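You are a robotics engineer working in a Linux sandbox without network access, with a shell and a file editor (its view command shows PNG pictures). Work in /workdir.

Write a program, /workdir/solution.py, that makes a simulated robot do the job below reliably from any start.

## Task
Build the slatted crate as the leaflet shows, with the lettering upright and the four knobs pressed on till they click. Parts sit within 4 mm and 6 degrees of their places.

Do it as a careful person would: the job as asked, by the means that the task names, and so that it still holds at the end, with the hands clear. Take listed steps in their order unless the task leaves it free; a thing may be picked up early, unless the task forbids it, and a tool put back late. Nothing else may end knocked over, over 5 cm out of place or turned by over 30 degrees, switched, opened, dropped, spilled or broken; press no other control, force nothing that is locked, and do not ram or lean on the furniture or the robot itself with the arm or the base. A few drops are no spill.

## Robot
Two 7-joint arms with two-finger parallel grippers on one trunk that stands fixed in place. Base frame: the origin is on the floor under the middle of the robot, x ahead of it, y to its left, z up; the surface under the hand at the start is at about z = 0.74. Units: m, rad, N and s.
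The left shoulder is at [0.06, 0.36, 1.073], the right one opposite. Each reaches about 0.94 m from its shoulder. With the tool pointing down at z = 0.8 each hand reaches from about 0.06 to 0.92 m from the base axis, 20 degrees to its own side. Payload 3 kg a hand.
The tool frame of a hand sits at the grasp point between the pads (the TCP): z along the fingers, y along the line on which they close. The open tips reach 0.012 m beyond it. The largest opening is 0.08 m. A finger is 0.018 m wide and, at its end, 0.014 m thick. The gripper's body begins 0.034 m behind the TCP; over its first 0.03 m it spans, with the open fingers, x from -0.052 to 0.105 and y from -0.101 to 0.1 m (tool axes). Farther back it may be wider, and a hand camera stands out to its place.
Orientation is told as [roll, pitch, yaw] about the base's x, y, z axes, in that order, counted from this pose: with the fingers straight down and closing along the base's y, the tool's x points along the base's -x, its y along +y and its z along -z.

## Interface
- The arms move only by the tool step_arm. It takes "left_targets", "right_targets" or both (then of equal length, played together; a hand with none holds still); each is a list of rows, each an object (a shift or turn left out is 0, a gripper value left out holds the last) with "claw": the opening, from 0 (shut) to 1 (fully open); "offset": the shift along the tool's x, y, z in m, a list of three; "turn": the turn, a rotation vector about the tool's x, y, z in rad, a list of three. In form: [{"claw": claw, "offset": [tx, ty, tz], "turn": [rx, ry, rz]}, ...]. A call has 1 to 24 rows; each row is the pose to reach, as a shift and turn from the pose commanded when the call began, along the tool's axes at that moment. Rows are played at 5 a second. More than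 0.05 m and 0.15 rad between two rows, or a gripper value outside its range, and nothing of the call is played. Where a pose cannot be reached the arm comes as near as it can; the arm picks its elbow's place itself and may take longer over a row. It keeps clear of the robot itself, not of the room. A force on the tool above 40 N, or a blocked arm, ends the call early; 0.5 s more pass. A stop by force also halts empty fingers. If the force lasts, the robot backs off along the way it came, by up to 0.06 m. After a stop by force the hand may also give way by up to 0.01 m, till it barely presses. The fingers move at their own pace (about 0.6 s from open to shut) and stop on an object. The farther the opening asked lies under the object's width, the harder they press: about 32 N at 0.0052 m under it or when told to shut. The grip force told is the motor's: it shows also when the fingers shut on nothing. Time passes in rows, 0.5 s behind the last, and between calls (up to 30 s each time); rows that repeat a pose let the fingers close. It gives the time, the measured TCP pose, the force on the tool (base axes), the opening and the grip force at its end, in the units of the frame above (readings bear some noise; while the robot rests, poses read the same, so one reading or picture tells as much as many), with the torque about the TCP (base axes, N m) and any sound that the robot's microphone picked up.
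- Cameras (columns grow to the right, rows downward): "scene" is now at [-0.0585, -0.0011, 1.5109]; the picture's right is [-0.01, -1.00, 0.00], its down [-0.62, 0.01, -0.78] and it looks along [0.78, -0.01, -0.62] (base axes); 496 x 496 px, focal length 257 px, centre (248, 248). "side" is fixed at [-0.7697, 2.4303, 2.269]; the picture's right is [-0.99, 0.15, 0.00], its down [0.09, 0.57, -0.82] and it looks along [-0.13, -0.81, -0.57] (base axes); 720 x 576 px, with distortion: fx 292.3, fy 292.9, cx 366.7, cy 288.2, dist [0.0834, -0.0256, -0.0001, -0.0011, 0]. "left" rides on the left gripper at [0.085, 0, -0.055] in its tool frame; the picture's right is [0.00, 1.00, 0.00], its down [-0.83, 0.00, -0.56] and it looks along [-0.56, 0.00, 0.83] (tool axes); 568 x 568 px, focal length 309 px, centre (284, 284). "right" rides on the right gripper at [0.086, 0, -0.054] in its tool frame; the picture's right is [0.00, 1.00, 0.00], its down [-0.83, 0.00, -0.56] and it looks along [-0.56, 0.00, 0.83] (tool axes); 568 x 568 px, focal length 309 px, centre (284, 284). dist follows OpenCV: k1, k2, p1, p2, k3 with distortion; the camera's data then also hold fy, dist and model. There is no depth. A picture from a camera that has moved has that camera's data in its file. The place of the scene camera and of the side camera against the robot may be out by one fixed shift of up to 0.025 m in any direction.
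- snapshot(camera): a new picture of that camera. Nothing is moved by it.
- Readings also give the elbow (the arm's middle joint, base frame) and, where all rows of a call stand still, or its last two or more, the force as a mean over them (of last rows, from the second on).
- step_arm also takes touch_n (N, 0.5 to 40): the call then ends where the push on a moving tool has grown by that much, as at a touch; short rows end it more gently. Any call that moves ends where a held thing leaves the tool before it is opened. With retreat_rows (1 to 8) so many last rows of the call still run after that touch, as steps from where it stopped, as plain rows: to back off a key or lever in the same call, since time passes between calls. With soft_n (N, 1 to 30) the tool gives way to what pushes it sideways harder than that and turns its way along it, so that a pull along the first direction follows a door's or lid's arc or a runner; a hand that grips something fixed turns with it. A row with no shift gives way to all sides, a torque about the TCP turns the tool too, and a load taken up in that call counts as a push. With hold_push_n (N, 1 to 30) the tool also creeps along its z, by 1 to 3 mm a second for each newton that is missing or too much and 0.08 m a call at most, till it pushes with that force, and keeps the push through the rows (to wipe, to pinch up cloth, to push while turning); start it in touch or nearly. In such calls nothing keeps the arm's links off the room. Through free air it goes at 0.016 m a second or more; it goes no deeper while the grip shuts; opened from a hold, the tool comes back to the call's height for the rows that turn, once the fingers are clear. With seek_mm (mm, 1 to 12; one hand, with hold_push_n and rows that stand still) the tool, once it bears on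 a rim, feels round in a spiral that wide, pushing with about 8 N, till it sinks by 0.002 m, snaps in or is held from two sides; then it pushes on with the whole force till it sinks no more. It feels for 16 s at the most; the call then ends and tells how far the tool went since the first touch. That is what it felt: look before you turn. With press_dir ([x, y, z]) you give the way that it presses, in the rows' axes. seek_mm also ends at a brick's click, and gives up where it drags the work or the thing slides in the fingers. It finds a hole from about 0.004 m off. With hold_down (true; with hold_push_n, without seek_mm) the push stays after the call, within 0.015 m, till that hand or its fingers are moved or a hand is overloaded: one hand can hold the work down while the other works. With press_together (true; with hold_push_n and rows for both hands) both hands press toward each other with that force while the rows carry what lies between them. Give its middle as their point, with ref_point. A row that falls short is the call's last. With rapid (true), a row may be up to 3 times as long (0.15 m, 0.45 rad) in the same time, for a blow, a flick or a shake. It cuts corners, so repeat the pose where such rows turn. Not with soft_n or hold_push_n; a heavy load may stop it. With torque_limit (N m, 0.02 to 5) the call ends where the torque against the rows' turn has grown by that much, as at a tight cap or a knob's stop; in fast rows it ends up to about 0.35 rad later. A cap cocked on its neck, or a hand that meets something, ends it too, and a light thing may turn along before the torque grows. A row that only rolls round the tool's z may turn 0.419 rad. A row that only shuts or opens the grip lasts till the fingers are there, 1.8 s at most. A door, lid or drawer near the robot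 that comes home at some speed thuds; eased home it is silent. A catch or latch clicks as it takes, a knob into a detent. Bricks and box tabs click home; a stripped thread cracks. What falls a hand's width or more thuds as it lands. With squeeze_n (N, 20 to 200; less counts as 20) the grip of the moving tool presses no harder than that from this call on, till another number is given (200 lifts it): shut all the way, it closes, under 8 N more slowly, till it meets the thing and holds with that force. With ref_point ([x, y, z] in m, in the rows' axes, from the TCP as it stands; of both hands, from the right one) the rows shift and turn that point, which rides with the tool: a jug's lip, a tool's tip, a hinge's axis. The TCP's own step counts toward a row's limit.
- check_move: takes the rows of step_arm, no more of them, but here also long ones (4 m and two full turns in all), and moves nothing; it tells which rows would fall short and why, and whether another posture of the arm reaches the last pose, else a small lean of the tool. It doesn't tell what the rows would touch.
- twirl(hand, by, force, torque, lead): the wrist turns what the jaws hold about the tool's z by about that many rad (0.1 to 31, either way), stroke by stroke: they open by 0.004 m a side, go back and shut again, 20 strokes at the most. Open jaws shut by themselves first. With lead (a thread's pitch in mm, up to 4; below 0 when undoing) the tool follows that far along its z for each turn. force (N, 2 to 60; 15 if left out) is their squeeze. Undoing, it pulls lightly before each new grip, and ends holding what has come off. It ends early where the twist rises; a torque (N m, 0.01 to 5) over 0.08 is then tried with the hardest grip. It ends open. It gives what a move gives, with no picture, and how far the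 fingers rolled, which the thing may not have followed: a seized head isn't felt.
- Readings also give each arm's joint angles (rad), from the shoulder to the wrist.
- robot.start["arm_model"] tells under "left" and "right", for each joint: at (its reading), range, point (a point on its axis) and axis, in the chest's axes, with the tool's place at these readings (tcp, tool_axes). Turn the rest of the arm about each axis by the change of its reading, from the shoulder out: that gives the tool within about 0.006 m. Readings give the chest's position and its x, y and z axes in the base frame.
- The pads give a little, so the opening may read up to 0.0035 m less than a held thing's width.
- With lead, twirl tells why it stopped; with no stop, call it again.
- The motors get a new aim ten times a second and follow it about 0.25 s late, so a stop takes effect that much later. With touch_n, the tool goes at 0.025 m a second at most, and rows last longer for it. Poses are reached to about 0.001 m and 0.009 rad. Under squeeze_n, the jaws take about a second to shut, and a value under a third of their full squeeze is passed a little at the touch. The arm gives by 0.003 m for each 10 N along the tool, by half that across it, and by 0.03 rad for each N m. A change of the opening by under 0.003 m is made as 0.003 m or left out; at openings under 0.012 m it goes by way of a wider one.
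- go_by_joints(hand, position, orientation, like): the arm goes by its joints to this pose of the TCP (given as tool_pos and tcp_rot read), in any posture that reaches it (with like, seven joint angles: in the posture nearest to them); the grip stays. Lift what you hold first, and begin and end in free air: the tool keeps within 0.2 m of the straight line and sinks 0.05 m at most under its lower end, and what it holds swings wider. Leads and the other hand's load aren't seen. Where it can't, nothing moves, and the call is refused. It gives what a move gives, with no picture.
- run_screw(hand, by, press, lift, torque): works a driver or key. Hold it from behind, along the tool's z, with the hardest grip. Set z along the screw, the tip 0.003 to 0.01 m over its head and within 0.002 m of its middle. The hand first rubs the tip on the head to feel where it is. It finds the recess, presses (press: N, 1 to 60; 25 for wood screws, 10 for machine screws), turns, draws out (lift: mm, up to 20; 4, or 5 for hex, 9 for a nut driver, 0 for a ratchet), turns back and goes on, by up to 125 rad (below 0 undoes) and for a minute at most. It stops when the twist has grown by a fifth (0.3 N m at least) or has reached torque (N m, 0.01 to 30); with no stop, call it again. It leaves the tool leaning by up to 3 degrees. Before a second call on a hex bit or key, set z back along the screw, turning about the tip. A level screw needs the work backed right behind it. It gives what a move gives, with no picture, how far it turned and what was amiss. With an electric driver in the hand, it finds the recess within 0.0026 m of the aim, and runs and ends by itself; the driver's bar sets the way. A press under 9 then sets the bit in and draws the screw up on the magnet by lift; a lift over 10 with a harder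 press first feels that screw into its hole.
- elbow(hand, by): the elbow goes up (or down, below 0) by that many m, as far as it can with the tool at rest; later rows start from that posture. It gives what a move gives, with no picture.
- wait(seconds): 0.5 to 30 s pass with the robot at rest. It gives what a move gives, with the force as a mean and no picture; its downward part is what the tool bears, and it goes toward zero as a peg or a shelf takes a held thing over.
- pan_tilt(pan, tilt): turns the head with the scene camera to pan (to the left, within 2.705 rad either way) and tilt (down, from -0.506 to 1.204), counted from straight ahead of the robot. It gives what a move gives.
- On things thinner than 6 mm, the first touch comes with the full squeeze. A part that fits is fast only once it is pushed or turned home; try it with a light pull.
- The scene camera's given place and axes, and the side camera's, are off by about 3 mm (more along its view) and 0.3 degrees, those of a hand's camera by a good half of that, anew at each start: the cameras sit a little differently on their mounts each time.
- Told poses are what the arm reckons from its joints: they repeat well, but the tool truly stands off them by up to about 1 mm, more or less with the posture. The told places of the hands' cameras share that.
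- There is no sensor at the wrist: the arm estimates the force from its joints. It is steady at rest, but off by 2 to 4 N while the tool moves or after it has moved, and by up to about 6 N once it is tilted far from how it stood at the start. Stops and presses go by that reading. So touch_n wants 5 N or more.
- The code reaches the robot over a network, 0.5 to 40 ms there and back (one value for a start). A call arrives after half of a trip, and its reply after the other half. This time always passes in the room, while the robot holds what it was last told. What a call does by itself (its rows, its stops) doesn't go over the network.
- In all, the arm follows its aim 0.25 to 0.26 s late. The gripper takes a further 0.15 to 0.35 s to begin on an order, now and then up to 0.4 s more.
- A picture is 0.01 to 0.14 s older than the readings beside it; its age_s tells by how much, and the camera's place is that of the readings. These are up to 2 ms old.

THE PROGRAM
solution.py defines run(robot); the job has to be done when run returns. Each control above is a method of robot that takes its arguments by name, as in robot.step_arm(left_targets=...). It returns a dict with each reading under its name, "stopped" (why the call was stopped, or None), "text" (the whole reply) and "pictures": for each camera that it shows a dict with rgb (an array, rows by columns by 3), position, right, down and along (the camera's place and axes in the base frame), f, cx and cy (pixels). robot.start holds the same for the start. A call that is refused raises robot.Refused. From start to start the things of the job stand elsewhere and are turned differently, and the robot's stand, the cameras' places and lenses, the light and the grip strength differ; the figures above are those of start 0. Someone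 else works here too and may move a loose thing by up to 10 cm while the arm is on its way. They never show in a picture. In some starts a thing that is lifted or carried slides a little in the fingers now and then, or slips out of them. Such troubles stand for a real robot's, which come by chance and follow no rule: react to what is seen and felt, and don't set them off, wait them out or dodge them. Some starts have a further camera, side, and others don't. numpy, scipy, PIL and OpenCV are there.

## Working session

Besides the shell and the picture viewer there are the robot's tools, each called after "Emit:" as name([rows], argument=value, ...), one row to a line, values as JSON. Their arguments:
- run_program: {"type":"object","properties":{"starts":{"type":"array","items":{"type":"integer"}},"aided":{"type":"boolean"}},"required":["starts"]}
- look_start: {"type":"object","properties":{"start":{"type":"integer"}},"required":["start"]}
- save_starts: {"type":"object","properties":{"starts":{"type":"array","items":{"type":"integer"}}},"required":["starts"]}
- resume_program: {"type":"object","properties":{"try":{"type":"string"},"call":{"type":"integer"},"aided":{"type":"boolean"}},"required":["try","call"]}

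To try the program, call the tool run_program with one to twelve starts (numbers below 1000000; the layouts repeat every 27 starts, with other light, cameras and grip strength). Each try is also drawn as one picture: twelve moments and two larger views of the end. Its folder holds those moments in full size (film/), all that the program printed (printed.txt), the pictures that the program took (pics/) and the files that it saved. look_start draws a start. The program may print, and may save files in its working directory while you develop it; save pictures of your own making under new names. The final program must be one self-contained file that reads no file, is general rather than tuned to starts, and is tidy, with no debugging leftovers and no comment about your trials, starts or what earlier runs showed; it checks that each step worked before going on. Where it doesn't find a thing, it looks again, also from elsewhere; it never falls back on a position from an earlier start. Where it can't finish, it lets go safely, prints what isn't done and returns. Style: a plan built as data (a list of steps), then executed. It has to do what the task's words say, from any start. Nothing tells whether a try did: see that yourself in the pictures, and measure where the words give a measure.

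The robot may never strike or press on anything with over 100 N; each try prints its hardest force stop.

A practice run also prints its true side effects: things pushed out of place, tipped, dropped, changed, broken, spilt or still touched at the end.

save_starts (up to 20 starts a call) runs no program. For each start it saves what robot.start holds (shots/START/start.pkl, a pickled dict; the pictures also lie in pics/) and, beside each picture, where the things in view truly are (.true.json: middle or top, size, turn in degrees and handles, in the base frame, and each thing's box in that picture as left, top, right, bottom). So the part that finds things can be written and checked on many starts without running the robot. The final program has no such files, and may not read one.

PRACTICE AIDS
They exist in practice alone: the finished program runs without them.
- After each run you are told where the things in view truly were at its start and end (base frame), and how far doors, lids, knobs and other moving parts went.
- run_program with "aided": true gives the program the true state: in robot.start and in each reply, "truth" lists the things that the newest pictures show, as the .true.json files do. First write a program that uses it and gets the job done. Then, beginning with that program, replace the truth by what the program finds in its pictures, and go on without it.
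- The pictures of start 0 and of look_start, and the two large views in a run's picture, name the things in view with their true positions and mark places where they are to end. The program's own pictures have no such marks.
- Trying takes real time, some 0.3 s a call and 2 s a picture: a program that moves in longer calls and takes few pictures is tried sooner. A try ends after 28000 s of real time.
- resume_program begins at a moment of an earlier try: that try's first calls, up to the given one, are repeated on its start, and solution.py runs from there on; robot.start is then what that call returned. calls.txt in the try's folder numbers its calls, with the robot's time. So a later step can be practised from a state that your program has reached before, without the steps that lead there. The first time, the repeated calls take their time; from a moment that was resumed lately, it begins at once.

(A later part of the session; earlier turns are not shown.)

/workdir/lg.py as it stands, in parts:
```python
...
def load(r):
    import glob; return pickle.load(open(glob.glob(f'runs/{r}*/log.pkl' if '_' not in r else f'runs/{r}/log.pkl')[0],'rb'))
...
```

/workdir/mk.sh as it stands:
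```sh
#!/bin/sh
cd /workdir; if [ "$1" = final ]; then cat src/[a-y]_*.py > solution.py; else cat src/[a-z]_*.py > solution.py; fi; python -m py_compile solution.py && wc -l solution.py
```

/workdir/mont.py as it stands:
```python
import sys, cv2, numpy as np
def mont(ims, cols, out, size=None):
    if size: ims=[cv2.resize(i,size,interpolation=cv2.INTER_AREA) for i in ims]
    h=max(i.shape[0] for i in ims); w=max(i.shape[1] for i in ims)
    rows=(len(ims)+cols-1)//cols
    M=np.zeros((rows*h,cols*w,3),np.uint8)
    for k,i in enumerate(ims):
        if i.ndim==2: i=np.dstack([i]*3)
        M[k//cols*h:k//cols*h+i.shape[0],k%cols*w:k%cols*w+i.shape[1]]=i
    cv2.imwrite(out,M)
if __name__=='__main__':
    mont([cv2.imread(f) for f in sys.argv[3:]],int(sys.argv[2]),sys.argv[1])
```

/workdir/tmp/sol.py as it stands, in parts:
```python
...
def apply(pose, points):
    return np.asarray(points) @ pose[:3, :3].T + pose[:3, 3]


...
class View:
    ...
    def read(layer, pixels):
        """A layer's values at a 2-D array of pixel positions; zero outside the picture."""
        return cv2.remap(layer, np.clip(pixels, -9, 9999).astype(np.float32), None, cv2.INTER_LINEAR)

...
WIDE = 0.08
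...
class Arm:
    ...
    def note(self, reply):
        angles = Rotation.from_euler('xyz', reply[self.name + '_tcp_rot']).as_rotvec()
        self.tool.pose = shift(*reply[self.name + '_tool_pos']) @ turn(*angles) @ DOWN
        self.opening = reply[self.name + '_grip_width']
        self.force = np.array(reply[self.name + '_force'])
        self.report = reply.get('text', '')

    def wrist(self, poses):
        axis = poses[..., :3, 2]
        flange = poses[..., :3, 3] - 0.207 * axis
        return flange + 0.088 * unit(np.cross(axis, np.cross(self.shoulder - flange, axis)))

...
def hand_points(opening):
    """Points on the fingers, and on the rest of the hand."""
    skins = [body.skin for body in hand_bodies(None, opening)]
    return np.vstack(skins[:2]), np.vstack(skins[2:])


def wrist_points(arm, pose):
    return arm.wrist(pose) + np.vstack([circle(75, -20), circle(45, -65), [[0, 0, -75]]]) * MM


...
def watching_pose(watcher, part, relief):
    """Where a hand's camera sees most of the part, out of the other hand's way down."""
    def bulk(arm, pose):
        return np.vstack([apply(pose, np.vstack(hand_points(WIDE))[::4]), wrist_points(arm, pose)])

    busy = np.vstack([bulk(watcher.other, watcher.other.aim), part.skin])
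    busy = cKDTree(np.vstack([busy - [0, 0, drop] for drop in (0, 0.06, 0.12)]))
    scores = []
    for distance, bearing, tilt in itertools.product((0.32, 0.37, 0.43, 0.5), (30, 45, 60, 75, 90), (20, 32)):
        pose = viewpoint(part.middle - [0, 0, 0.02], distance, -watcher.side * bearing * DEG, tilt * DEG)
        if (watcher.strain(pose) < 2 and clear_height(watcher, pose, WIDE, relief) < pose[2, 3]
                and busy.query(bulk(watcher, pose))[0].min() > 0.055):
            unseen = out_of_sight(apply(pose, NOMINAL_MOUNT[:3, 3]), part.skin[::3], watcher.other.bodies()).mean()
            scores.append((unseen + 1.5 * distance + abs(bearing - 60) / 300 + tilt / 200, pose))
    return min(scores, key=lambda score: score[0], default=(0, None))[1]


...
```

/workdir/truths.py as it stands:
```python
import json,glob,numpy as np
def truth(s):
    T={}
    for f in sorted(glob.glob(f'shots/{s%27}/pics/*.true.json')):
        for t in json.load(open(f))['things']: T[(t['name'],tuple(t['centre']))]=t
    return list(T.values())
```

```bash
cd /workdir && cat src/f_skills.py src/g_plan.py src/z_debug.py
```

```text
# ---------------------------------------------------------------- doing the work

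IN_HAND = slack((8, 0.5, 8), (0.4, 10, 0.4))
TOUCH = 7


def lookouts(arm):
    side = arm.side
    return [hand_pose(0.58, 0.33 * side, 1.05, 0, 0.12), hand_pose(0.73, 0.48 * side, 1.04, -1.57 * side),
            hand_pose(0.70, 0.22 * side, 1.0, -1.57 * side), hand_pose(0.58, 0.08 * side, 0.97, -0.2 * side)]


def apart(a, b, shape):
    """How far the corners of a shape lie apart at two poses."""
    return norm(apply(a, shape.corners) - apply(b, shape.corners)).max()


class Builder:
    def __init__(self, robot):
        self.arms = left, right = Arm(robot, 'left'), Arm(robot, 'right')
        left.other, right.other = right, left
        self.scene = Scene()
        self.homes = {}
        self.spot = None

    # ---- moving and looking

    def relief(self, *without):
        return self.scene.relief([*without, *(arm.load for arm in self.arms)])

    def fly(self, arm, goal, opening=None):
        """Goes by a free path; empty fingers take the given opening once they are in the clear."""
        corners = [arm.aim] + route(arm, goal, max(arm.opening, opening or 0), self.relief())
        legs = [arm.line(a, b, 0.02 if upright_leg(a, b) else 0.04) + [b] for a, b in zip(corners, corners[1:])]
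        rises_first = opening is not None and len(legs) > 1 and corners[1][2, 3] > corners[0][2, 3] + 3 * MM
        stopped = arm.play(legs.pop(0)) if rises_first else None
        stopped = stopped or arm.play([pose for leg in legs for pose in leg] + [goal], opening)
        if stopped:
            raise Trouble(f'the {arm.name} hand was stopped on its way: {stopped}')

    def park(self, arm):
        if norm(arm.aim[:3, 3] - arm.rest[:3, 3]) > 0.02:
            self.fly(arm, arm.rest, None if arm.load else WIDE)

    def travel(self, arm, goal, opening=None):
        self.park(arm.other)
        self.fly(arm, goal, opening)

    def above(self, arm, pose, opening):
        return lifted(arm, pose, opening, self.relief())

    def look_together(self, arm, part):
        """A picture from the working hand, and one from the other hand, which comes to watch the part."""
        pose = watching_pose(arm.other, part, self.relief())
        if pose is not None and norm(pose[:3, 3] - arm.other.aim[:3, 3]) > 0.02:
            self.fly(arm.other, pose, WIDE)
        return [arm.look(), arm.other.look()]

    def look_around(self, arms):
        views = []
        for arm in arms:
            for pose in lookouts(arm):
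                self.travel(arm, pose, WIDE)
                views.append(arm.look())
        return views

    def refind(self, thing, views):
        """Measures a thing anew, looking round for it if need be. Tells whether it was where it had been."""
        if self.scene.confirm(views, thing):
            return True
        if not self.scene.locate(views, self.scene.group(thing)):
            views = self.look_around([arm for arm in self.arms if not arm.load])
            if not self.scene.locate(views, self.scene.group(thing)) and thing.kind not in FIXTURES:
                self.scene.bodies.remove(thing)
        return False

    def check(self, part, views):
        thing = part.chain()[-1]
        before = thing.pose
        if not self.refind(thing, views) or apart(before, thing.pose, thing.shape) > 10 * MM:
            raise Trouble(f'the {thing.kind} is not where it was')

    # ---- holding things

    def hover(self, way):
        """Has a close look from just over the part; gives the hand's pose for the grasp."""
        arm, part, grasp = way.arm, way.part, way.grasp
        self.travel(arm, raised(self.above(arm, part.world @ grasp.pose, grasp.opening), 0.015), grasp.opening)
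        self.check(part, [arm.look()])
        return part.world @ grasp.pose

    def take_hold(self, way):
        arm, part, grasp, pose = way.arm, way.part, way.grasp, self.hover(way)
        arm.move(raised(self.above(arm, pose, grasp.opening), -6 * MM), grasp.opening, step=0.012)
        if arm.move(pose, step=0.005, touch_n=TOUCH) and arm.tool.pose[2, 3] > pose[2, 3] + 2.5 * MM:
            raise Trouble(f'the fingers met something on their way to the {part.kind}')
        arm.set_fingers(0)
        if abs(arm.opening - grasp.width) > 3 * MM:
            arm.set_fingers(grasp.opening)
            raise Trouble(f'the fingers did not close on the {part.kind}')

    def pick_up(self, way):
        self.take_hold(way)
        way.arm.hold(way.part, way.grasp)
        way.arm.move(raised(way.arm.aim, 0.028), step=0.006)

    def let_go(self, arm, holder=None):
        part, opening = arm.load, arm.grasp.opening
        part.attach(holder)
        arm.load = None
        arm.set_fingers(opening)

    def withdraw(self, arm):
        arm.move(self.above(arm, arm.aim, arm.opening), step=0.012)

    def slide(self, thing, goal):
        """Slides a rack or the crate over the table, held by one of the parts that stand in it."""
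        if apart(thing.pose, goal, thing.shape) < 8 * MM:
            return
        parts = self.scene.group(thing)[1:]
        way = cheapest(best_way(self.arms, part, [goal @ part.pose], self.relief(part), lift=0) for part in parts)
        if not way:
            raise Trouble(f'there is no hold by which to slide the {thing.kind}')
        self.take_hold(way)
        arm, begin = way.arm, thing.pose
        hold = inv(begin) @ arm.aim
        shares = np.linspace(0, 1, int(apart(begin, goal, thing.shape) / (5 * MM)) + 2)[1:]
        arm.play([between(begin, goal, share) @ hold for share in shares], touch_n=20)
        thing.pose = thing.levelled(arm.tool.pose @ inv(hold))
        arm.set_fingers(way.grasp.opening)
        self.fly(arm, raised(self.above(arm, arm.aim, WIDE), 0.03), WIDE)
        self.refind(thing, self.look_together(arm, thing) if thing.kind == 'floor' else [arm.look()])
        if apart(thing.pose, goal, thing.shape) > 20 * MM:
            raise Trouble(f'the {thing.kind} did not follow the hand')

    def rake(self, part, crate):
        """Draws a lying part with the fingertips a little way toward where it can be picked up."""
        relief = self.relief(part)
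        goals = slides(part.pose, 0.16, 0.016, 0, 1)
        goals = goals[(self.scene.table.inset(goals[:, :3, 3]) > 0.045) & (effort(part.pose, goals) > MM)]

        def awkwardness(goal):
            way = best_way(self.arms, Body(part.kind, goal), [goal], relief, np.inf)
            return way.cost if way else np.inf

        goal = best_slide(part, goals, 60 * effort(part.pose, goals), relief, 6 * MM, awkwardness)
        stroke = goal[:3, 3] - part.pose[:3, 3]
        stroke = unit(stroke) * min(norm(stroke), 0.04)
        way = best_way(self.arms, part, [shift(*stroke) @ part.pose], relief, lift=0, options=fingertips_on(part))
        if not way or not stroke.any():
            return False
        arm, pose = way.arm, shift(*-4 * MM * unit(stroke)) @ self.hover(way)
        arm.move(raised(pose, 4 * MM), step=0.008)
        arm.move(raised(pose, -6 * MM), step=0.001, touch_n=TOUCH)
        arm.move(shift(*stroke) @ raised(arm.aim, -2 * MM), step=0.004, touch_n=25)
        part.pose = shift(*stroke) @ part.pose
        arm.move(raised(arm.aim, 0.01), step=0.005)
        self.fly(arm, shift(*-0.02 * arm.aim[:3, 2]) @ raised(arm.aim, 0.08), WIDE)
        self.refind(part, [arm.look()])
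        return True

    def measure_load(self, arm, holder, views):
        """Measures how the load sits in the fingers, together with the thing that is to take it."""
        bodies, free = [arm.load], {arm.grip: IN_HAND}
        if holder:
            self.check(holder, views)
            bodies += self.scene.group(holder)
            free.update({holder: ON_TABLE, views[1].tool: BETWEEN_ARMS})
        fit(views, bodies, free, self.scene.bodies)

    def lower(self, arm, holder, places):
        """Brings the load over the handiest of the places and lowers it till it sits; gives that place."""
        part, relief = arm.load, self.relief()

        def hand_at(place):
            return arm.placing(holder.pose @ place if holder else place)

        def cost(place):
            pose = hand_at(place)
            return (max(arm.strain(pose, 1), arm.strain(raised(pose, 0.05), 1))
                    + cramp(arm, pose, arm.grasp.opening, relief))

        place = min(places, key=cost)
        self.travel(arm, self.above(arm, hand_at(place), arm.opening))
        for nudge in NUDGES * 1.5 * MM:
            views = self.look_together(arm, part) if holder else [arm.look()]
            self.measure_load(arm, holder, views)
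            seated = hand_at(place @ shift(*nudge))
            over = self.above(arm, seated, arm.opening)
            arm.move(raised(over, -6 * MM), step=0.01)
            arm.move(raised(seated, -2 * MM), step=0.004, touch_n=TOUCH)
            if part.kind == 'knob' and holder:
                if self.press(arm, seated):
                    return place
            elif arm.tool.pose[2, 3] < seated[2, 3] + 2 * MM:
                return place
            arm.move(over, step=0.01)
        raise Trouble(f'the {part.kind} does not go into its place')

    def press(self, arm, seated):
        arm.move(raised(seated, -12 * MM), step=0.001, touch_n=28)
        return 'click' in arm.report

    def put_down(self, way):
        """Moves a part to a spot on the table or in its rack."""
        self.pick_up(way)
        rack = None if way.part.kind in LOOSE else self.scene.all(way.part.kind.split()[0] + ' rack')[0]
        place = self.lower(way.arm, rack, [inv(rack.pose) @ way.goal if rack else way.goal])
        self.let_go(way.arm, rack)
        way.part.pose = place
        self.withdraw(way.arm)

    def seats(self, kind, crate):
        return [crate @ raised(place, SLIDES_HOME.get(kind, 0)) @ spin
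                for place in self.scene.vacant(self.scene.floor, PLACES[kind]) for spin in spins(kind)]

    def can_fit(self, part, pose, crate):
        """Whether, when its turn comes, the part could be taken from that pose straight into the crate."""
        earlier = list(PLACES)[:list(PLACES).index(part.kind)]
        built = [body for body in finished_crate(crate) if body.kind in ['floor', *earlier]]
        gone = [body for body in self.scene.bodies if body.kind in ['floor', *earlier]]
        relief = self.scene.relief([part, *gone], built)
        return best_way(self.arms, Body(part.kind, pose), self.seats(part.kind, crate), relief)

    def way_aside(self, part, crate):
        """A way to a free spot from which the part is easily fitted, or None."""
        reserved = finished_crate(crate) + [Body('floor', pose) for pose in sweep(self.scene.floor.pose, crate)]
        relief, later = self.relief(part), self.scene.relief([part], reserved)
        plain = [grasp for grasp in grasps(part.kind) if grasp.cost == 0]
        spots = sorted(free_spots(self.scene, part, reserved), key=lambda spot: norm(spot[:3, 3] - part.middle))
        handy = (spot for spot in spots if any(
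            arm.strain(spot @ grasp.pose) < 0.6 and cramp(arm, spot @ grasp.pose, grasp.opening, later) < 1
            for arm in self.arms for grasp in plain))
        for spot in itertools.islice(handy, 60):
            way = best_way(self.arms, part, [spot @ spin for spin in spins(part.kind)], relief, np.inf)
            if way and self.can_fit(part, spot, crate):
                return way
        return None

    # ---- the steps

    def survey(self):
        views = self.look_around(self.arms)
        self.scene = scene = Scene()
        scene.table = Overview(views).table()
        for kind in FIXTURES + LOOSE:
            if not scene.discover(views, kind) and kind in FIXTURES:
                raise Trouble(f'the {kind} is not to be seen')
            if kind == 'floor':
                scene.calibrate(views)
        scene.calibrate(views)
        self.homes = {body: body.pose for body in scene.bodies}
        self.spot = work_spot(scene, self.arms)

    def make_room(self):
        floor = self.scene.floor
        track = Relief([Body('floor', pose) for pose in sweep(floor.pose, self.spot)], None)
        for part in self.scene.loose():
            way = self.can_fit(part, part.pose, self.spot)
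            in_track = track.gap(part.skin, 15 * MM) < -CLEAR
            if in_track or (track.gap(part.skin, 0.12) < -CLEAR and (not way or way.cost > FIRM)):
                way = self.way_aside(part, self.spot)
                if way:
                    self.put_down(way)
                elif in_track:
                    raise Trouble(f'a {part.kind} cannot be moved out of the way')

    def pull_crate(self):
        self.slide(self.scene.floor, self.spot)

    def fetch(self, kind):
        """Picks up a part of that kind so that it can go into the crate; gives the arm."""
        scene = self.scene
        parts = [part for part in scene.all(kind) if part.parent is not scene.floor]
        if not parts:
            if not scene.discover(self.look_around(self.arms), kind):
                raise Trouble(f'no {kind} is to be seen')
            return None
        for rack in {part.parent for part in parts} - {None}:
            self.slide(rack, rack_spot(scene, self.arms, rack, self.homes[rack]))
        seats = self.seats(kind, scene.floor.pose)
        ways = [way for way in (best_way(self.arms, part, seats, self.relief(part)) for part in parts) if way]
        if ways:
            racked = [way for way in ways if 'slat' in kind and way.part.parent]
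            way = max(racked, key=lambda way: norm(way.part.middle - way.arm.shoulder)) if racked else cheapest(ways)
            self.pick_up(way)
            return way.arm
        way = cheapest(self.way_aside(part, scene.floor.pose) for part in parts)
        if way:
            self.put_down(way)
        elif not any(self.rake(part, scene.floor.pose) for part in parts if not part.parent):
            raise Trouble(f'no {kind} is within reach')
        return None

    def fit_part(self, kind):
        arm = next((arm for arm in self.arms if arm.load), None)
        for _ in range(6):
            arm = arm or self.fetch(kind)
        if not arm:
            raise Trouble(f'no {kind} could be picked up')
        part, floor = arm.load, self.scene.floor
        place = self.lower(arm, floor, self.seats(kind, np.eye(4)))
        self.let_go(arm, floor)
        part.pose = raised(place, -SLIDES_HOME.get(kind, 0))
        self.withdraw(arm)

    def finish(self):
        for arm in self.arms:
            self.park(arm)

    def recover(self):
        """After a trouble: forgets a lost load and lifts the hands clear."""
        for arm in self.arms:
            if arm.load and arm.opening < 0.45 * arm.grasp.width:
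                self.scene.bodies.remove(arm.load)
                arm.load = None
            self.withdraw(arm)


# ---------------------------------------------------------------- the plan

Step = namedtuple('Step', 'title action arguments', defaults=[()])
ATTEMPTS = 3


def make_plan():
    fitting = [Step(f'fit {kind} {number}', Builder.fit_part, (kind,))
               for kind, places in PLACES.items() for number in range(1, len(places) + 1)]
    return [Step('find the parts', Builder.survey),
            Step('make room for the crate', Builder.make_room),
            fitting[0],
            Step('pull the crate within reach', Builder.pull_crate),
            *fitting[1:],
            Step('take the hands away', Builder.finish)]


def carry_out(builder, step):
    for _ in range(ATTEMPTS):
        try:
            step.action(builder, *step.arguments)
            return True
        except Trouble as trouble:
            print(f'{step.title}: {trouble}')
            builder.recover()
    return False


def run(robot):
    builder, plan = Builder(robot), make_plan()
    for index, step in enumerate(plan):
        if not carry_out(builder, step):
            print('Not done:', ', '.join(step.title for step in plan[index:]))
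            return
    print('The crate is built.')


_plain_run = run


def run(robot):
    import pickle, traceback

    def strip(reply):
        return {k: ({c: {a: b for a, b in p.items() if a != 'rgb'} for c, p in v.items()} if k == 'pictures' else v)
                for k, v in reply.items()}

    log = [('start', {}, strip(robot.start))]

    class Recorder:
        start, Refused = robot.start, robot.Refused

        def __getattr__(self, name):
            def call(**arguments):
                try:
                    reply = getattr(robot, name)(**arguments)
                except robot.Refused as error:
                    log.append((name, arguments, {'refused': str(error)}))
                    raise
                log.append((name, arguments, strip(reply)))
                return reply
            return call

    try:
        _plain_run(Recorder())
    except Exception:
        print(traceback.format_exc()[-700:])
    finally:
        pickle.dump(log, open('log.pkl', 'wb'))
```

```bash
cd /workdir && sh mk.sh && cat lg.py rp.py t6.py && ls runs && nproc
```

```text
1520 solution.py
import pickle,sys,numpy as np
np.set_printoptions(precision=1,suppress=True,linewidth=200)
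def load(r):
    import glob; return pickle.load(open(glob.glob(f'runs/{r}*/log.pkl' if '_' not in r else f'runs/{r}/log.pkl')[0],'rb'))
def short(n): return ''.join(w[0] for w in n.split())
if __name__=='__main__':
    L=load(sys.argv[1]);a,b=int(sys.argv[2]),int(sys.argv[3]);prev={}
    for i,(n,k,r) in enumerate(L):
        T=r.get('truth',[]);cur={(short(t['name']),tuple(t['centre']),t['yaw'],t['tilt']) for t in T}
        ch=[c for c in cur if c not in prev]; prev.update({c:1 for c in cur})
        if not a<=i<=b: continue
        if n=='snapshot': print(i,'snap',k['camera']);continue
        if 'refused' in r: print(i,r);continue
        h='left' if 'left_targets' in k else 'right'
        print(i,'%.0f'%r['t'],h[0],len(k.get(h+'_targets',[])),k.get('touch_n',''),np.array(r[h+'_tool_pos'])*1e3,'F',np.round(r[h+'_force']),'w%.1f'%(r[h+'_grip_width']*1e3),(r['stopped'] or '')[:int(sys.argv[4]) if len(sys.argv)>4 else 25],*['%s%s%d/%d'%(c[0],[round(x*1e3) for x in c[1]],c[2],c[3]) for c in ch[:3]],*[f'{x}={r[x]}' for x in r if 'sound' in x])
from load import *
import lg,os,traceback
class End(BaseException): pass
class Replay:
    class Refused(Exception): pass
    def __init__(s,r,stop=None):
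        s.L=lg.load(r);s.start=s.L[0][2];s.i=0;s.stop=stop
        s.pics=sorted(f for f in glob.glob(f'runs/{r}/pics/*.png') if not os.path.basename(f).startswith('000'));s.k=0
    def __getattr__(s,name):
        def call(**k):
            s.i+=1
            if s.i>=len(s.L) or (s.stop and s.i>s.stop): raise End('end of log')
            n,a,r=s.L[s.i]
            if n!=name or [x for x in a if 'targets' in x]!=[x for x in k if 'targets' in x] or a.get('camera')!=k.get('camera'): raise End(f'diverged at {s.i}: {n} {list(a)} vs {name} {list(k)}')
            if 'refused' in r: raise s.Refused(r['refused'])
            if n=='snapshot':
                r=dict(r);c=k['camera'];r['pictures']={c:dict(r['pictures'][c],rgb=cv2.imread(s.pics[s.k])[:,:,::-1])};s.k+=1
            return r
        return call
    def truth(s):
        for j in range(min(s.i,len(s.L)-1),-1,-1):
            if s.L[j][2].get('truth'): return s.L[j][2]['truth']
        return []
    def err(s,b):
        c=[t for t in s.truth() if b.kind in t['name'] and (b.kind=='knob')==('knob' in t['name'])]
        if not c: return None
        t=min(c,key=lambda t:norm(b.middle-t['centre']));return (b.middle-t['centre'])*1e3
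def replay(r,stop=None):
    R=Replay(r,stop);G.R=R
    init=Builder.__init__
    def i2(self,robot): init(self,robot);G.B=self
    Builder.__init__=i2
    sv=Builder.survey
    def cached(self):
        f=f'tmp/sv_{r}.pkl'
        if not os.path.exists(f):
            sv(self);pickle.dump((self.scene,self.homes,self.spot,[a.mount.pose for a in self.arms],R.i),open(f,'wb'));return
        self.look_around(self.arms);self.scene,self.homes,self.spot,m,i=pickle.load(open(f,'rb'));assert i==R.i
        for a,p in zip(self.arms,m): a.mount.pose=p
    Builder.survey=cached
    try: run(R)
    except End as e: print(e)
    Builder.__init__=init;Builder.survey=sv
class G: pass
from rp import *
cf=Scene.confirm;ims=[]
def confirm(S,V,root):
    r=cf(S,V,root);g=S.group(root);bl=S.bodies
    print(G.R.i,root.kind,r,'L%.2f'%S.likeness(V,g),'e',*['%.2f'%edge_support([v],g,bl) for v in V],'c',*['%.2f'%(colour_support(V,b,bl) or -1) for b in g],G.R.err(g[-1]))
    if str(G.R.i) in sys.argv[2:]: ims.extend(draw(v,g+[a.load for a in G.B.arms if a.load],bl) for v in V)
    return r
Scene.confirm=confirm
ml=Builder.measure_load
def m(B,arm,h,V):
    ml(B,arm,h,V);t=to_twist(arm.grip.pose);print(G.R.i,'  load',t[:3]*1e3,t[3:]/DEG,'L%.2f'%B.scene.likeness(V,[arm.load]),G.R.err(arm.load),h and G.R.err(h))
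    if not h and str(G.R.i) in sys.argv[2:]: ims.extend(draw(v,[arm.load],B.scene.bodies) for v in V)
Builder.measure_load=m
replay(sys.argv[1],max(map(int,sys.argv[2:]),default=None))
if ims: mont(ims,2,'tmp/a.png',(760,760))
003_start0
004_start0
005_start0
006_start24
007_start0
008_start1
008_start2
008_start3
008_start4
008_start5
008_start6
009_start24
010_start19
010_start22
010_start23
010_start24
010_start6
010_start8
011_start5
011_start8
012_start5
012_start8
2
```

Emit:
run_program(starts=[5,8], aided=true)

```text
start 5: the program ran to its end; ended at 253 s after 119 calls; force stops 0; side effects: kd long1 is still touched; picture: runs/013_start5/film.png
truly, at the start (base frame, m): slatted crate floor middle [0.705, 0.078, 0.752], turned -91.0 degrees; corner post middle [0.757, -0.181, 0.81], turned -96.0 degrees; corner post middle [0.75, -0.246, 0.81], turned -96.0 degrees; corner post middle [0.743, -0.312, 0.81], turned -96.0 degrees; corner post middle [0.736, -0.378, 0.81], turned -96.0 degrees; long plain slat middle [0.566, 0.339, 0.766], turned -93.0 degrees; long plain slat middle [0.604, 0.337, 0.766], turned -93.0 degrees; long green slat middle [0.642, 0.334, 0.766], turned -93.0 degrees; long green slat middle [0.68, 0.332, 0.766], turned -93.0 degrees; short plain slat middle [0.743, 0.388, 0.766], turned -91.0 degrees; short plain slat middle [0.781, 0.387, 0.766], turned -91.0 degrees; short green slat middle [0.819, 0.386, 0.766], turned -91.0 degrees; short green slat middle [0.857, 0.386, 0.766], turned -91.0 degrees; carrying bar middle [0.662, -0.273, 0.746], turned -89.0 degrees; carrying bar middle [0.617, -0.18, 0.746], turned 90.0 degrees; post knob middle [0.691, -0.089, 0.75], turned -88.0 degrees
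truly, at the end (base frame, m): slatted crate floor middle [0.631, 0.067, 0.752], turned -85.0 degrees; corner post middle [0.567, -0.047, 0.81], turned -84.0 degrees; corner post middle [0.712, -0.035, 0.81], turned -85.0 degrees; corner post middle [0.55, 0.168, 0.81], turned -85.0 degrees; corner post middle [0.695, 0.18, 0.81], turned 5.0 degrees; long plain slat middle [0.566, 0.339, 0.766], turned -93.0 degrees; long plain slat middle [0.704, 0.074, 0.91], turned -85.0 degrees; long green slat middle [0.642, 0.334, 0.766], turned -93.0 degrees; long green slat middle [0.68, 0.332, 0.766], turned -93.0 degrees; short plain slat middle [0.743, 0.388, 0.766], turned -91.0 degrees; short plain slat middle [0.781, 0.387, 0.766], turned -91.0 degrees; short green slat middle [0.819, 0.386, 0.766], turned -91.0 degrees; short green slat middle [0.857, 0.386, 0.766], turned -91.0 degrees; carrying bar middle [0.662, -0.273, 0.746], turned -89.0 degrees; carrying bar middle [0.617, -0.18, 0.746], turned 90.0 degrees; post knob middle [0.691, -0.089, 0.75], turned -88.0 degrees
fit long plain slat 1: the right hand was stopped on its way: the arm fell short
fit long plain slat 1: the right hand was stopped on its way: the arm fell short
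fit long plain slat 1: the right hand was stopped on its way: the arm fell short
Not done: fit long plain slat 1, fit long plain slat 2, fit short plain slat 1, fit short plain slat 2, fit long green slat 1, fit long green slat 2, fit short green slat 1, fit short green slat 2, fit bar 1, fit bar 2, fit knob 1, fit knob 2, fit knob 3, fit knob 4, take the hands away

start 8: the program ran to its end; ended at 707 s after 329 calls; force stops 0; side effects: none; picture: runs/013_start8/film.png
truly, at the start (base frame, m): slatted crate floor middle [0.687, 0.037, 0.752], turned -96.0 degrees; corner post middle [0.765, -0.14, 0.81], turned -92.0 degrees; corner post middle [0.763, -0.206, 0.81], turned -92.0 degrees; corner post middle [0.761, -0.272, 0.81], turned -92.0 degrees; corner post middle [0.759, -0.338, 0.81], turned -92.0 degrees; long plain slat middle [0.578, 0.387, 0.766], turned -78.0 degrees; long plain slat middle [0.616, 0.394, 0.766], turned -78.0 degrees; long green slat middle [0.653, 0.402, 0.766], turned -78.0 degrees; long green slat middle [0.69, 0.41, 0.766], turned -78.0 degrees; short plain slat middle [0.765, 0.355, 0.766], turned -93.0 degrees; short plain slat middle [0.802, 0.353, 0.766], turned -93.0 degrees; short green slat middle [0.84, 0.35, 0.766], turned -93.0 degrees; short green slat middle [0.878, 0.348, 0.766], turned -93.0 degrees; carrying bar middle [0.657, -0.267, 0.746], turned -90.0 degrees; carrying bar middle [0.601, -0.308, 0.746], turned 96.0 degrees; post knob middle [0.549, -0.26, 0.75], turned 107.0 degrees
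truly, at the end (base frame, m): slatted crate floor middle [0.624, 0.011, 0.752], turned -91.0 degrees; corner post middle [0.695, -0.098, 0.81], turned -91.0 degrees; corner post middle [0.549, -0.095, 0.81], turned -91.0 degrees; corner post middle [0.554, 0.121, 0.81], turned -91.0 degrees; corner post middle [0.7, 0.118, 0.81], turned -91.0 degrees; long plain slat middle [0.552, 0.012, 0.786], turned -91.0 degrees; long plain slat middle [0.698, 0.011, 0.786], turned -91.0 degrees; long green slat middle [0.551, 0.013, 0.83], turned -92.0 degrees; long green slat middle [0.698, 0.009, 0.83], turned -91.0 degrees; short plain slat middle [0.623, -0.097, 0.786], turned -1.0 degrees; short plain slat middle [0.627, 0.12, 0.786], turned -1.0 degrees; short green slat middle [0.622, -0.097, 0.83], turned -1.0 degrees; short green slat middle [0.627, 0.119, 0.83], turned -1.0 degrees; carrying bar middle [0.666, -0.268, 0.753], turned -105.0 degrees; carrying bar middle [0.621, -0.096, 0.859], turned -1.0 degrees; post knob middle [0.549, -0.26, 0.75], turned 107.0 degrees
fit bar 1: the bar slipped out of the fingers
fit bar 2: no bar is to be seen
fit bar 2: no bar is to be seen
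fit bar 2: no bar is to be seen
Not done: fit bar 2, fit knob 1, fit knob 2, fit knob 3, fit knob 4, take the hands away
```

View /workdir/runs/013_start8/film.png

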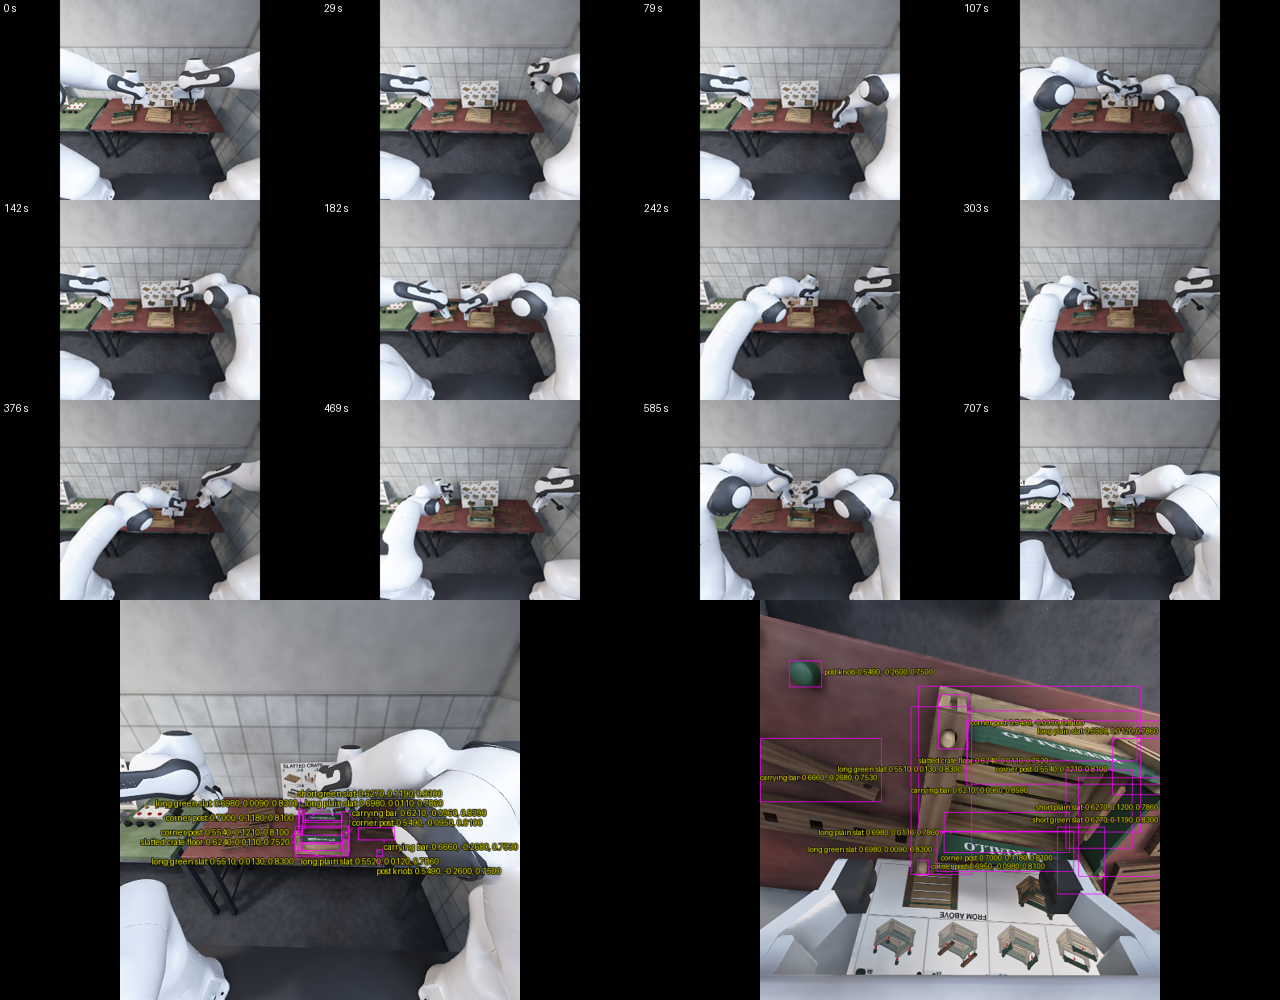

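```bash
cd /workdir && python lg.py 013_start5 100 119; python lg.py 013_start8 222 262 70
```

```text
100 216 l 17  [603.1 336.9 824. ] F [ 2. -1. -0.] w16.6 
101 snap left
102 217 l 3  [604.2 336.9 803. ] F [ 1.  1. -0.] w16.6 
103 219 l 7 7 [604.5 336.6 777.3] F [ 0. -1. -1.] w16.6 
104 220 l 3  [604.5 336.7 777.4] F [ 0. -1. -1.] w6.1 
105 222 l 6  [603.9 336.7 805.7] F [ 1. -0. -1.] w6.1  lps[604, 337, 794]-93/0
106 226 l 19  [704.3  72.9 922.5] F [ 0. -0. -1.] w6.1  lps[704, 73, 911]-85/0
107 230 r 16  [ 496.7  -65.3 1039.1] F [-0. -0.  1.] w80.0  lps[704, 74, 911]-85/0
108 231 l 2  [704.2  72.6 922.5] F [ 1. -1. -1.] w6.1 
109 232 r 2  [ 496.7  -65.4 1039.1] F [-0. -0.  1.] w80.0 
110 235 r 15  [ 470.2 -409.9 1050.2] F [-1.  1.  0.] w80.0 
111 237 l 7  [704.1  72.6 922.6] F [ 1. -0. -1.] w6.1 
112 240 r 16  [ 496.5  -65.6 1039.4] F [ 0. -0.  0.] w80.0  lps[704, 74, 910]-85/0
113 241 l 2  [704.   72.6 922.6] F [-1.  0. -1.] w6.1 
114 242 r 2  [ 496.7  -66.  1039.5] F [-0. -1. -1.] w80.0 
115 246 r 15  [ 469.7 -409.9 1049.9] F [0. 2. 1.] w80.0 
116 248 l 7  [704.   72.7 922.6] F [ 1.  0. -2.] w6.1 
117 251 r 16  [ 497.   -65.6 1038.9] F [1. 1. 2.] w80.0 
118 252 l 2  [704.2  72.4 922.4] F [ 2. -1. -2.] w6.1 
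119 253 r 2  [ 496.8  -65.4 1038.9] F [0. 0. 2.] w80.0 
222 474 l 22  [614.  120.2 921.1] F [-1.  1. -1.] w6.0  sgs[628, 120, 913]-1/0
223 478 r 16  [ 577.7  -65.1 1019.2] F [-0. -1. -1.] w79.5 
224 snap left
225 snap right
226 486 l 2  [612.8 119.7 913.1] F [-0.  0. -1.] w6.0  sgs[627, 120, 905]-1/0
227 490 l 21 7 [612.7 119.5 838.2] F [-0. -0.  0.] w6.0 stopped in row 21 (left hand): the force on the tool changed by as muc sgs[627, 119, 830]-1/0
228 492 l 3  [612.8 119.5 838.2] F [-0. -0. -0.] w17.1  lgs[551, 13, 830]-92/1
229 493 l 4  [612.8 119.9 872.3] F [-0.  0.  1.] w17.1 
230 497 r 16  [ 469.2 -410.1 1049.9] F [ 1.  1. -1.] w79.5 
231 502 l 19  [824.  372.6 821.7] F [-1. -0. -0.] w24.0 
232 snap left
233 503 l 3  [824.6 372.3 801.6] F [-1.  1.  1.] w24.0 
234 505 l 7 7 [824.6 372.8 773.5] F [-0. -0.  3.] w24.0 
235 506 l 3  [824.5 372.8 773.5] F [-0. -0.  4.] w6.0  sgs[825, 372, 766]-70/0
236 508 l 6  [824.7 372.9 801.8] F [-1.  0.  1.] w6.0  sgs[825, 372, 794]-70/0
237 514 l 24  [623.6 -97.1 920.2] F [-2.  1.  2.] w6.0  sgs[625, -97, 913]-1/0
238 518 r 18  [ 623.8 -288.9 1019.9] F [ 1. -1.  0.] w79.5 
239 snap left
240 snap right
241 526 l 2  [620.7 -96.7 912.2] F [-2. -1.  1.] w6.0  sgs[622, -96, 904]-1/0
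242 531 l 21 7 [621.1 -96.9 837.6] F [0. 1. 3.] w6.0  sgs[622, -97, 830]-1/0
243 532 l 3  [620.7 -96.5 835.6] F [-2.  0.  0.] w24.0  sgs[623, -97, 830]-1/0
244 534 l 5  [620.6 -96.3 872.1] F [-1.  1. -1.] w24.0 
245 539 l 20  [ 468.9  409.8 1049.1] F [-1.  2. -1.] w80.1 
246 542 r 12  [ 657.1 -265.6  791.2] F [ 1. -2.  1.] w43.5 
247 snap right
248 544 r 3  [ 656.8 -265.1  770.4] F [ 0. -0.  1.] w43.5 
249 545 r 5 7 [ 657.5 -265.3  753.2] F [ 1. -1.  0.] w43.5 
250 547 r 3  [ 657.2 -265.3  753.2] F [-0. -2. -0.] w24.9  cb[657, -266, 746]-90/0
251 549 r 6  [ 657.2 -265.6  781.7] F [ 1. -2. -1.] w24.9  cb[657, -266, 774]-90/0
252 550 r 24  [ 657.2 -265.6  856.3] F [ 2. -1. -0.] w0.0 stopped in row 5 (right hand): the held thing left the tool; the comma cb[666, -268, 753]-105/90
253 551 l 2  [ 468.9  409.7 1049.2] F [-1.  1. -0.] w80.1 
254 552 r 2  [ 657.4 -265.8  856.4] F [ 2. -1. -0.] w0.0 
255 555 r 9  [ 601.5 -307.1  790.9] F [-1. -2.  1.] w44.1 
256 snap right
257 556 r 3  [ 601.  -307.2  769.6] F [ 2. -1.  1.] w44.1 
258 558 r 5 7 [ 601.  -307.2  753. ] F [-0. -1.  1.] w44.1 
259 560 r 3  [ 600.9 -307.4  753.1] F [-1. -0. -1.] w24.9  cb[601, -309, 746]96/0
260 561 r 6  [ 601.2 -306.8  781.9] F [ 1. -2. -1.] w24.9  cb[601, -309, 775]96/0
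261 567 r 24  [621.5 -96.6 902.4] F [ 1. -3.  1.] w24.9  cb[621, -97, 895]-1/0
262 568 r 2  [621.6 -96.7 902.5] F [ 1. -3.  1.] w24.9  cb[621, -98, 895]-1/0
```

```bash
cd /workdir && python -c "
import lg,numpy as np
L=lg.load('013_start5')
n,k,r=L[107]
print(k['right_targets'][-1]);print(r['text'][:1800])
print(L[106][2]['right_tool_pos'],L[106][2]['right_tcp_rot'])
L=lg.load('013_start8')
print(L[252][2]['text'][:600]);print(L[252][2].keys())
"; cat load.py
```

```text
{'offset': [-0.2289513333826106, 0.28430410033769754, 0.010712172052800506], 'turn': [0.019388278885791126, -0.5581542174659964, 0.07496240461138583], 'claw': 1.0}
t: 229.7
left_tool_pos: [0.7043, 0.0729, 0.9226]
left_tcp_rot: [0.005, 0.312, -1.485]
left_force: [0.7, -1.0, -0.6]
left_wrist_torque: [-0.18, 0.1, 0.1]
left_grip_width: 0.0061
left_finger_force: 45.3
left_joint angles: [0.99, 0.892, -0.74, 1.328, 0.293, 1.251, -1.18]
left_elbow: [0.2622, 0.153, 1.2241]
right_tool_pos: [0.4967, -0.0653, 1.0391]
right_tcp_rot: [-0.003, -0.534, 0.529]
right_force: [-0.5, -0.5, 0.8]
right_wrist_torque: [0.17, -0.09, -0.01]
right_grip_width: 0.08
right_finger_force: 0.0
right_joint angles: [0.545, -0.18, 0.042, 2.573, -0.119, 0.216, 0.168]
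right_elbow: [0.08, -0.3441, 1.3988]
right hand out of reach, approached as far as the arm can: row 12 (row 12: the arm would meet the other arm; short by 0.02 m and 0.035 rad)
right joints allow a turn about the tool's z of: [0.175, -0.698]
chest position: [-0.0001, 0.0, 1.073]
chest axes: [[1.0, 0.0001, 0.0], [-0.0001, 1.0, 0.0001], [0.0, -0.0001, 1.0]]
head pan, tilt: [-0.002, 0.881]
[0.4708, -0.4093, 1.0496] [-0.005, 0.0, 0.6]
t: 550.2
left_tool_pos: [0.469, 0.4097, 1.0491]
left_tcp_rot: [0.004, 0.0, -0.595]
left_force: [-0.4, 0.5, -0.2]
left_wrist_torque: [0.17, 0.01, 0.16]
left_grip_width: 0.0801
left_finger_force: 0.0
left_joint angles: [0.468, -0.457, -0.559, 2.529, -0.279, 1.023, -0.492]
left_elbow: [0.0108, 0.4339, 1.387]
right_tool_pos: [0.6572, -0.2656, 0.8563]
right_tcp_rot: [0.002, 0.002, 1.564]
right_force: [1.8, -1.1, -0.4]
right_wrist_torque: [0.21, 0.24, -0.11]
right_grip_width: 0.0
right_finger_force: 33.2
right_joint angles: [0.503, 0.503, -0.353, 2.007, 0.265, 0.679, -1.583]
right_elbow: [0.2661, -0
dict_keys(['stopped', 'text', 't', 'left_tool_pos', 'left_tcp_rot', 'left_force', 'left_wrist_torque', 'left_grip_width', 'left_finger_force', 'left_joint angles', 'left_elbow', 'right_tool_pos', 'right_tcp_rot', 'right_force', 'right_wrist_torque', 'right_grip_width', 'right_finger_force', 'right_joint angles', 'right_elbow', "right joints allow a turn about the tool's z of", 'chest position', 'chest axes', 'head pan, tilt', 'stopped in row 5 (right hand)', 'truth', 'pictures'])
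import glob,pickle,sys,types,time
src=''.join(open(f).read() for f in sorted(glob.glob('/workdir/src/[a-y]_*.py')))
open('/workdir/tmp/sol.py','w').write(src); sys.path.insert(0,'/workdir/tmp')
from sol import *
import sol
from mont import mont
from truths import truth
np.set_printoptions(precision=2,suppress=True,linewidth=200)
def old_views(path):
    mounts={h:Frame(NOMINAL_MOUNT.copy()) for h in('left','right')}; V=[]
    for l in pickle.load(open(path+'/log.pkl','rb')):
        h=l['cam'];p=l['pic']
        if h not in mounts: continue
        C=np.eye(4);C[:3,:3]=Rotation.from_matrix(np.c_[p['right'],p['down'],p['along']]).as_matrix()
        T=C@inv(NOMINAL_MOUNT);T[:3,3]=l['state'][h+'_tool_pos']
        v=View(p,Frame(T),mounts[h],hand_bodies(Frame(T),l['state'][h+'_grip_width'])[:3]);v.h=h;V.append(v)
    return V,mounts
def draw(v,bodies,blockers=(),k=2,crop=False):
    im=cv2.resize(np.clip(v.image[:,:,::-1]*1.3,0,255).astype('u1'),None,fx=k,fy=k,interpolation=cv2.INTER_CUBIC); A=[]
    for b in bodies:
        i=v.visible_edges(b,list(dict.fromkeys([*bodies,*blockers])))
        if not len(i): continue
        P,m,_,w,c=match_edges(v,b,i,1)
        for q,mm,cc in zip(v.project(P)[0],m,c):
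            A.append(q); cv2.circle(im,tuple(np.round(((q+.5)*k-.5)*16).astype(int)),12,(0,255,0) if abs(mm)<1 and cc>0.02 else (0,0,255),-1,cv2.LINE_AA,4)
    if crop and A:
        A=np.array(A)*k;lo=np.maximum(A.min(0)-30,0).astype(int);hi=(A.max(0)+30).astype(int);im=im[lo[1]:hi[1],lo[0]:hi[0]]
    return np.ascontiguousarray(im[::-1,::-1])
```

```bash
cd /workdir && python - <<'E'
import re
def sub(f,a,b):
    s=open(f).read();assert s.count(a)==1,(f,a,s.count(a));open(f,'w').write(s.replace(a,b))
open('ed.py','w').write('''def sub(f,a,b):
    import glob
    f=glob.glob(f'/workdir/src/{f}_*.py')[0] if len(f)==1 else f
    s=open(f).read();assert s.count(a)==1,(f,a,s.count(a));open(f,'w').write(s.replace(a,b))
''')
from ed import sub
sub('d',"self.force = np.array(reply[self.name + '_force'])","self.elbow = np.array(reply[self.name + '_elbow'])")
sub('e',"""    scores = []
    for distance, bearing""","""    forearm = cKDTree(np.linspace(watcher.other.elbow, watcher.other.wrist(watcher.other.aim), 20))
    scores = []
    for distance, bearing""")
sub('e',"""                and busy.query(bulk(watcher, pose))[0].min() > 0.055):""","""                and busy.query(bulk(watcher, pose))[0].min() > 0.055
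                and forearm.query(bulk(watcher, pose))[0].min() > 0.14):""")
E
cat > t8.py <<'E'
from load import *
import lg
# distances between arms in logged calls, vs 'would meet'
for r in sys.argv[1:]:
    L=lg.load(r)
    class R: start=L[0][2]
    A=[Arm(R,'left'),Arm(R,'right')];out=[]
    for i,(n,k,rep) in enumerate(L):
        if n!='step_arm' or 'refused' in rep: continue
        for a in A:a.note(rep)
        B=[np.vstack([apply(a.tool.pose,np.vstack(hand_points(WIDE))[::4]),wrist_points(a,a.tool.pose)]) for a in A]
        F=[np.linspace(a.elbow,a.wrist(a.tool.pose),20) for a in A]
        d=lambda a,b:cKDTree(a).query(b)[0].min()
        out.append((round(min(d(B[0],F[1]),d(B[1],F[0])),3),round(d(B[0],B[1]),3),i,'meet' in rep['text']))
    print(r,sorted(out)[:1],sorted(out,key=lambda o:o[1])[:1],[o for o in out if o[3]][:2])
E
python t8.py 013_start5 013_start8 012_start5 012_start8 | sed 's/np.float64//g'
```

```text
013_start5 [((0.101), (0.078), 113, False)] [((0.211), (0.054), 97, False)] [((0.101), (0.079), 107, True), ((0.101), (0.079), 112, True)]
013_start8 [((0.136), (0.062), 43, False)] [((0.153), (0.057), 139, False)] []
012_start5 [((0.096), (0.083), 112, False)] [((0.209), (0.054), 98, False)] []
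012_start8 [((0.135), (0.061), 43, False)] [((0.15), (0.056), 137, False)] []
```

```bash
cd /workdir && python - <<'E'
from ed import sub
sub('e',"[0].min() > 0.14):","[0].min() > 0.125):")
E
sh mk.sh
```

```text
1522 solution.py
```

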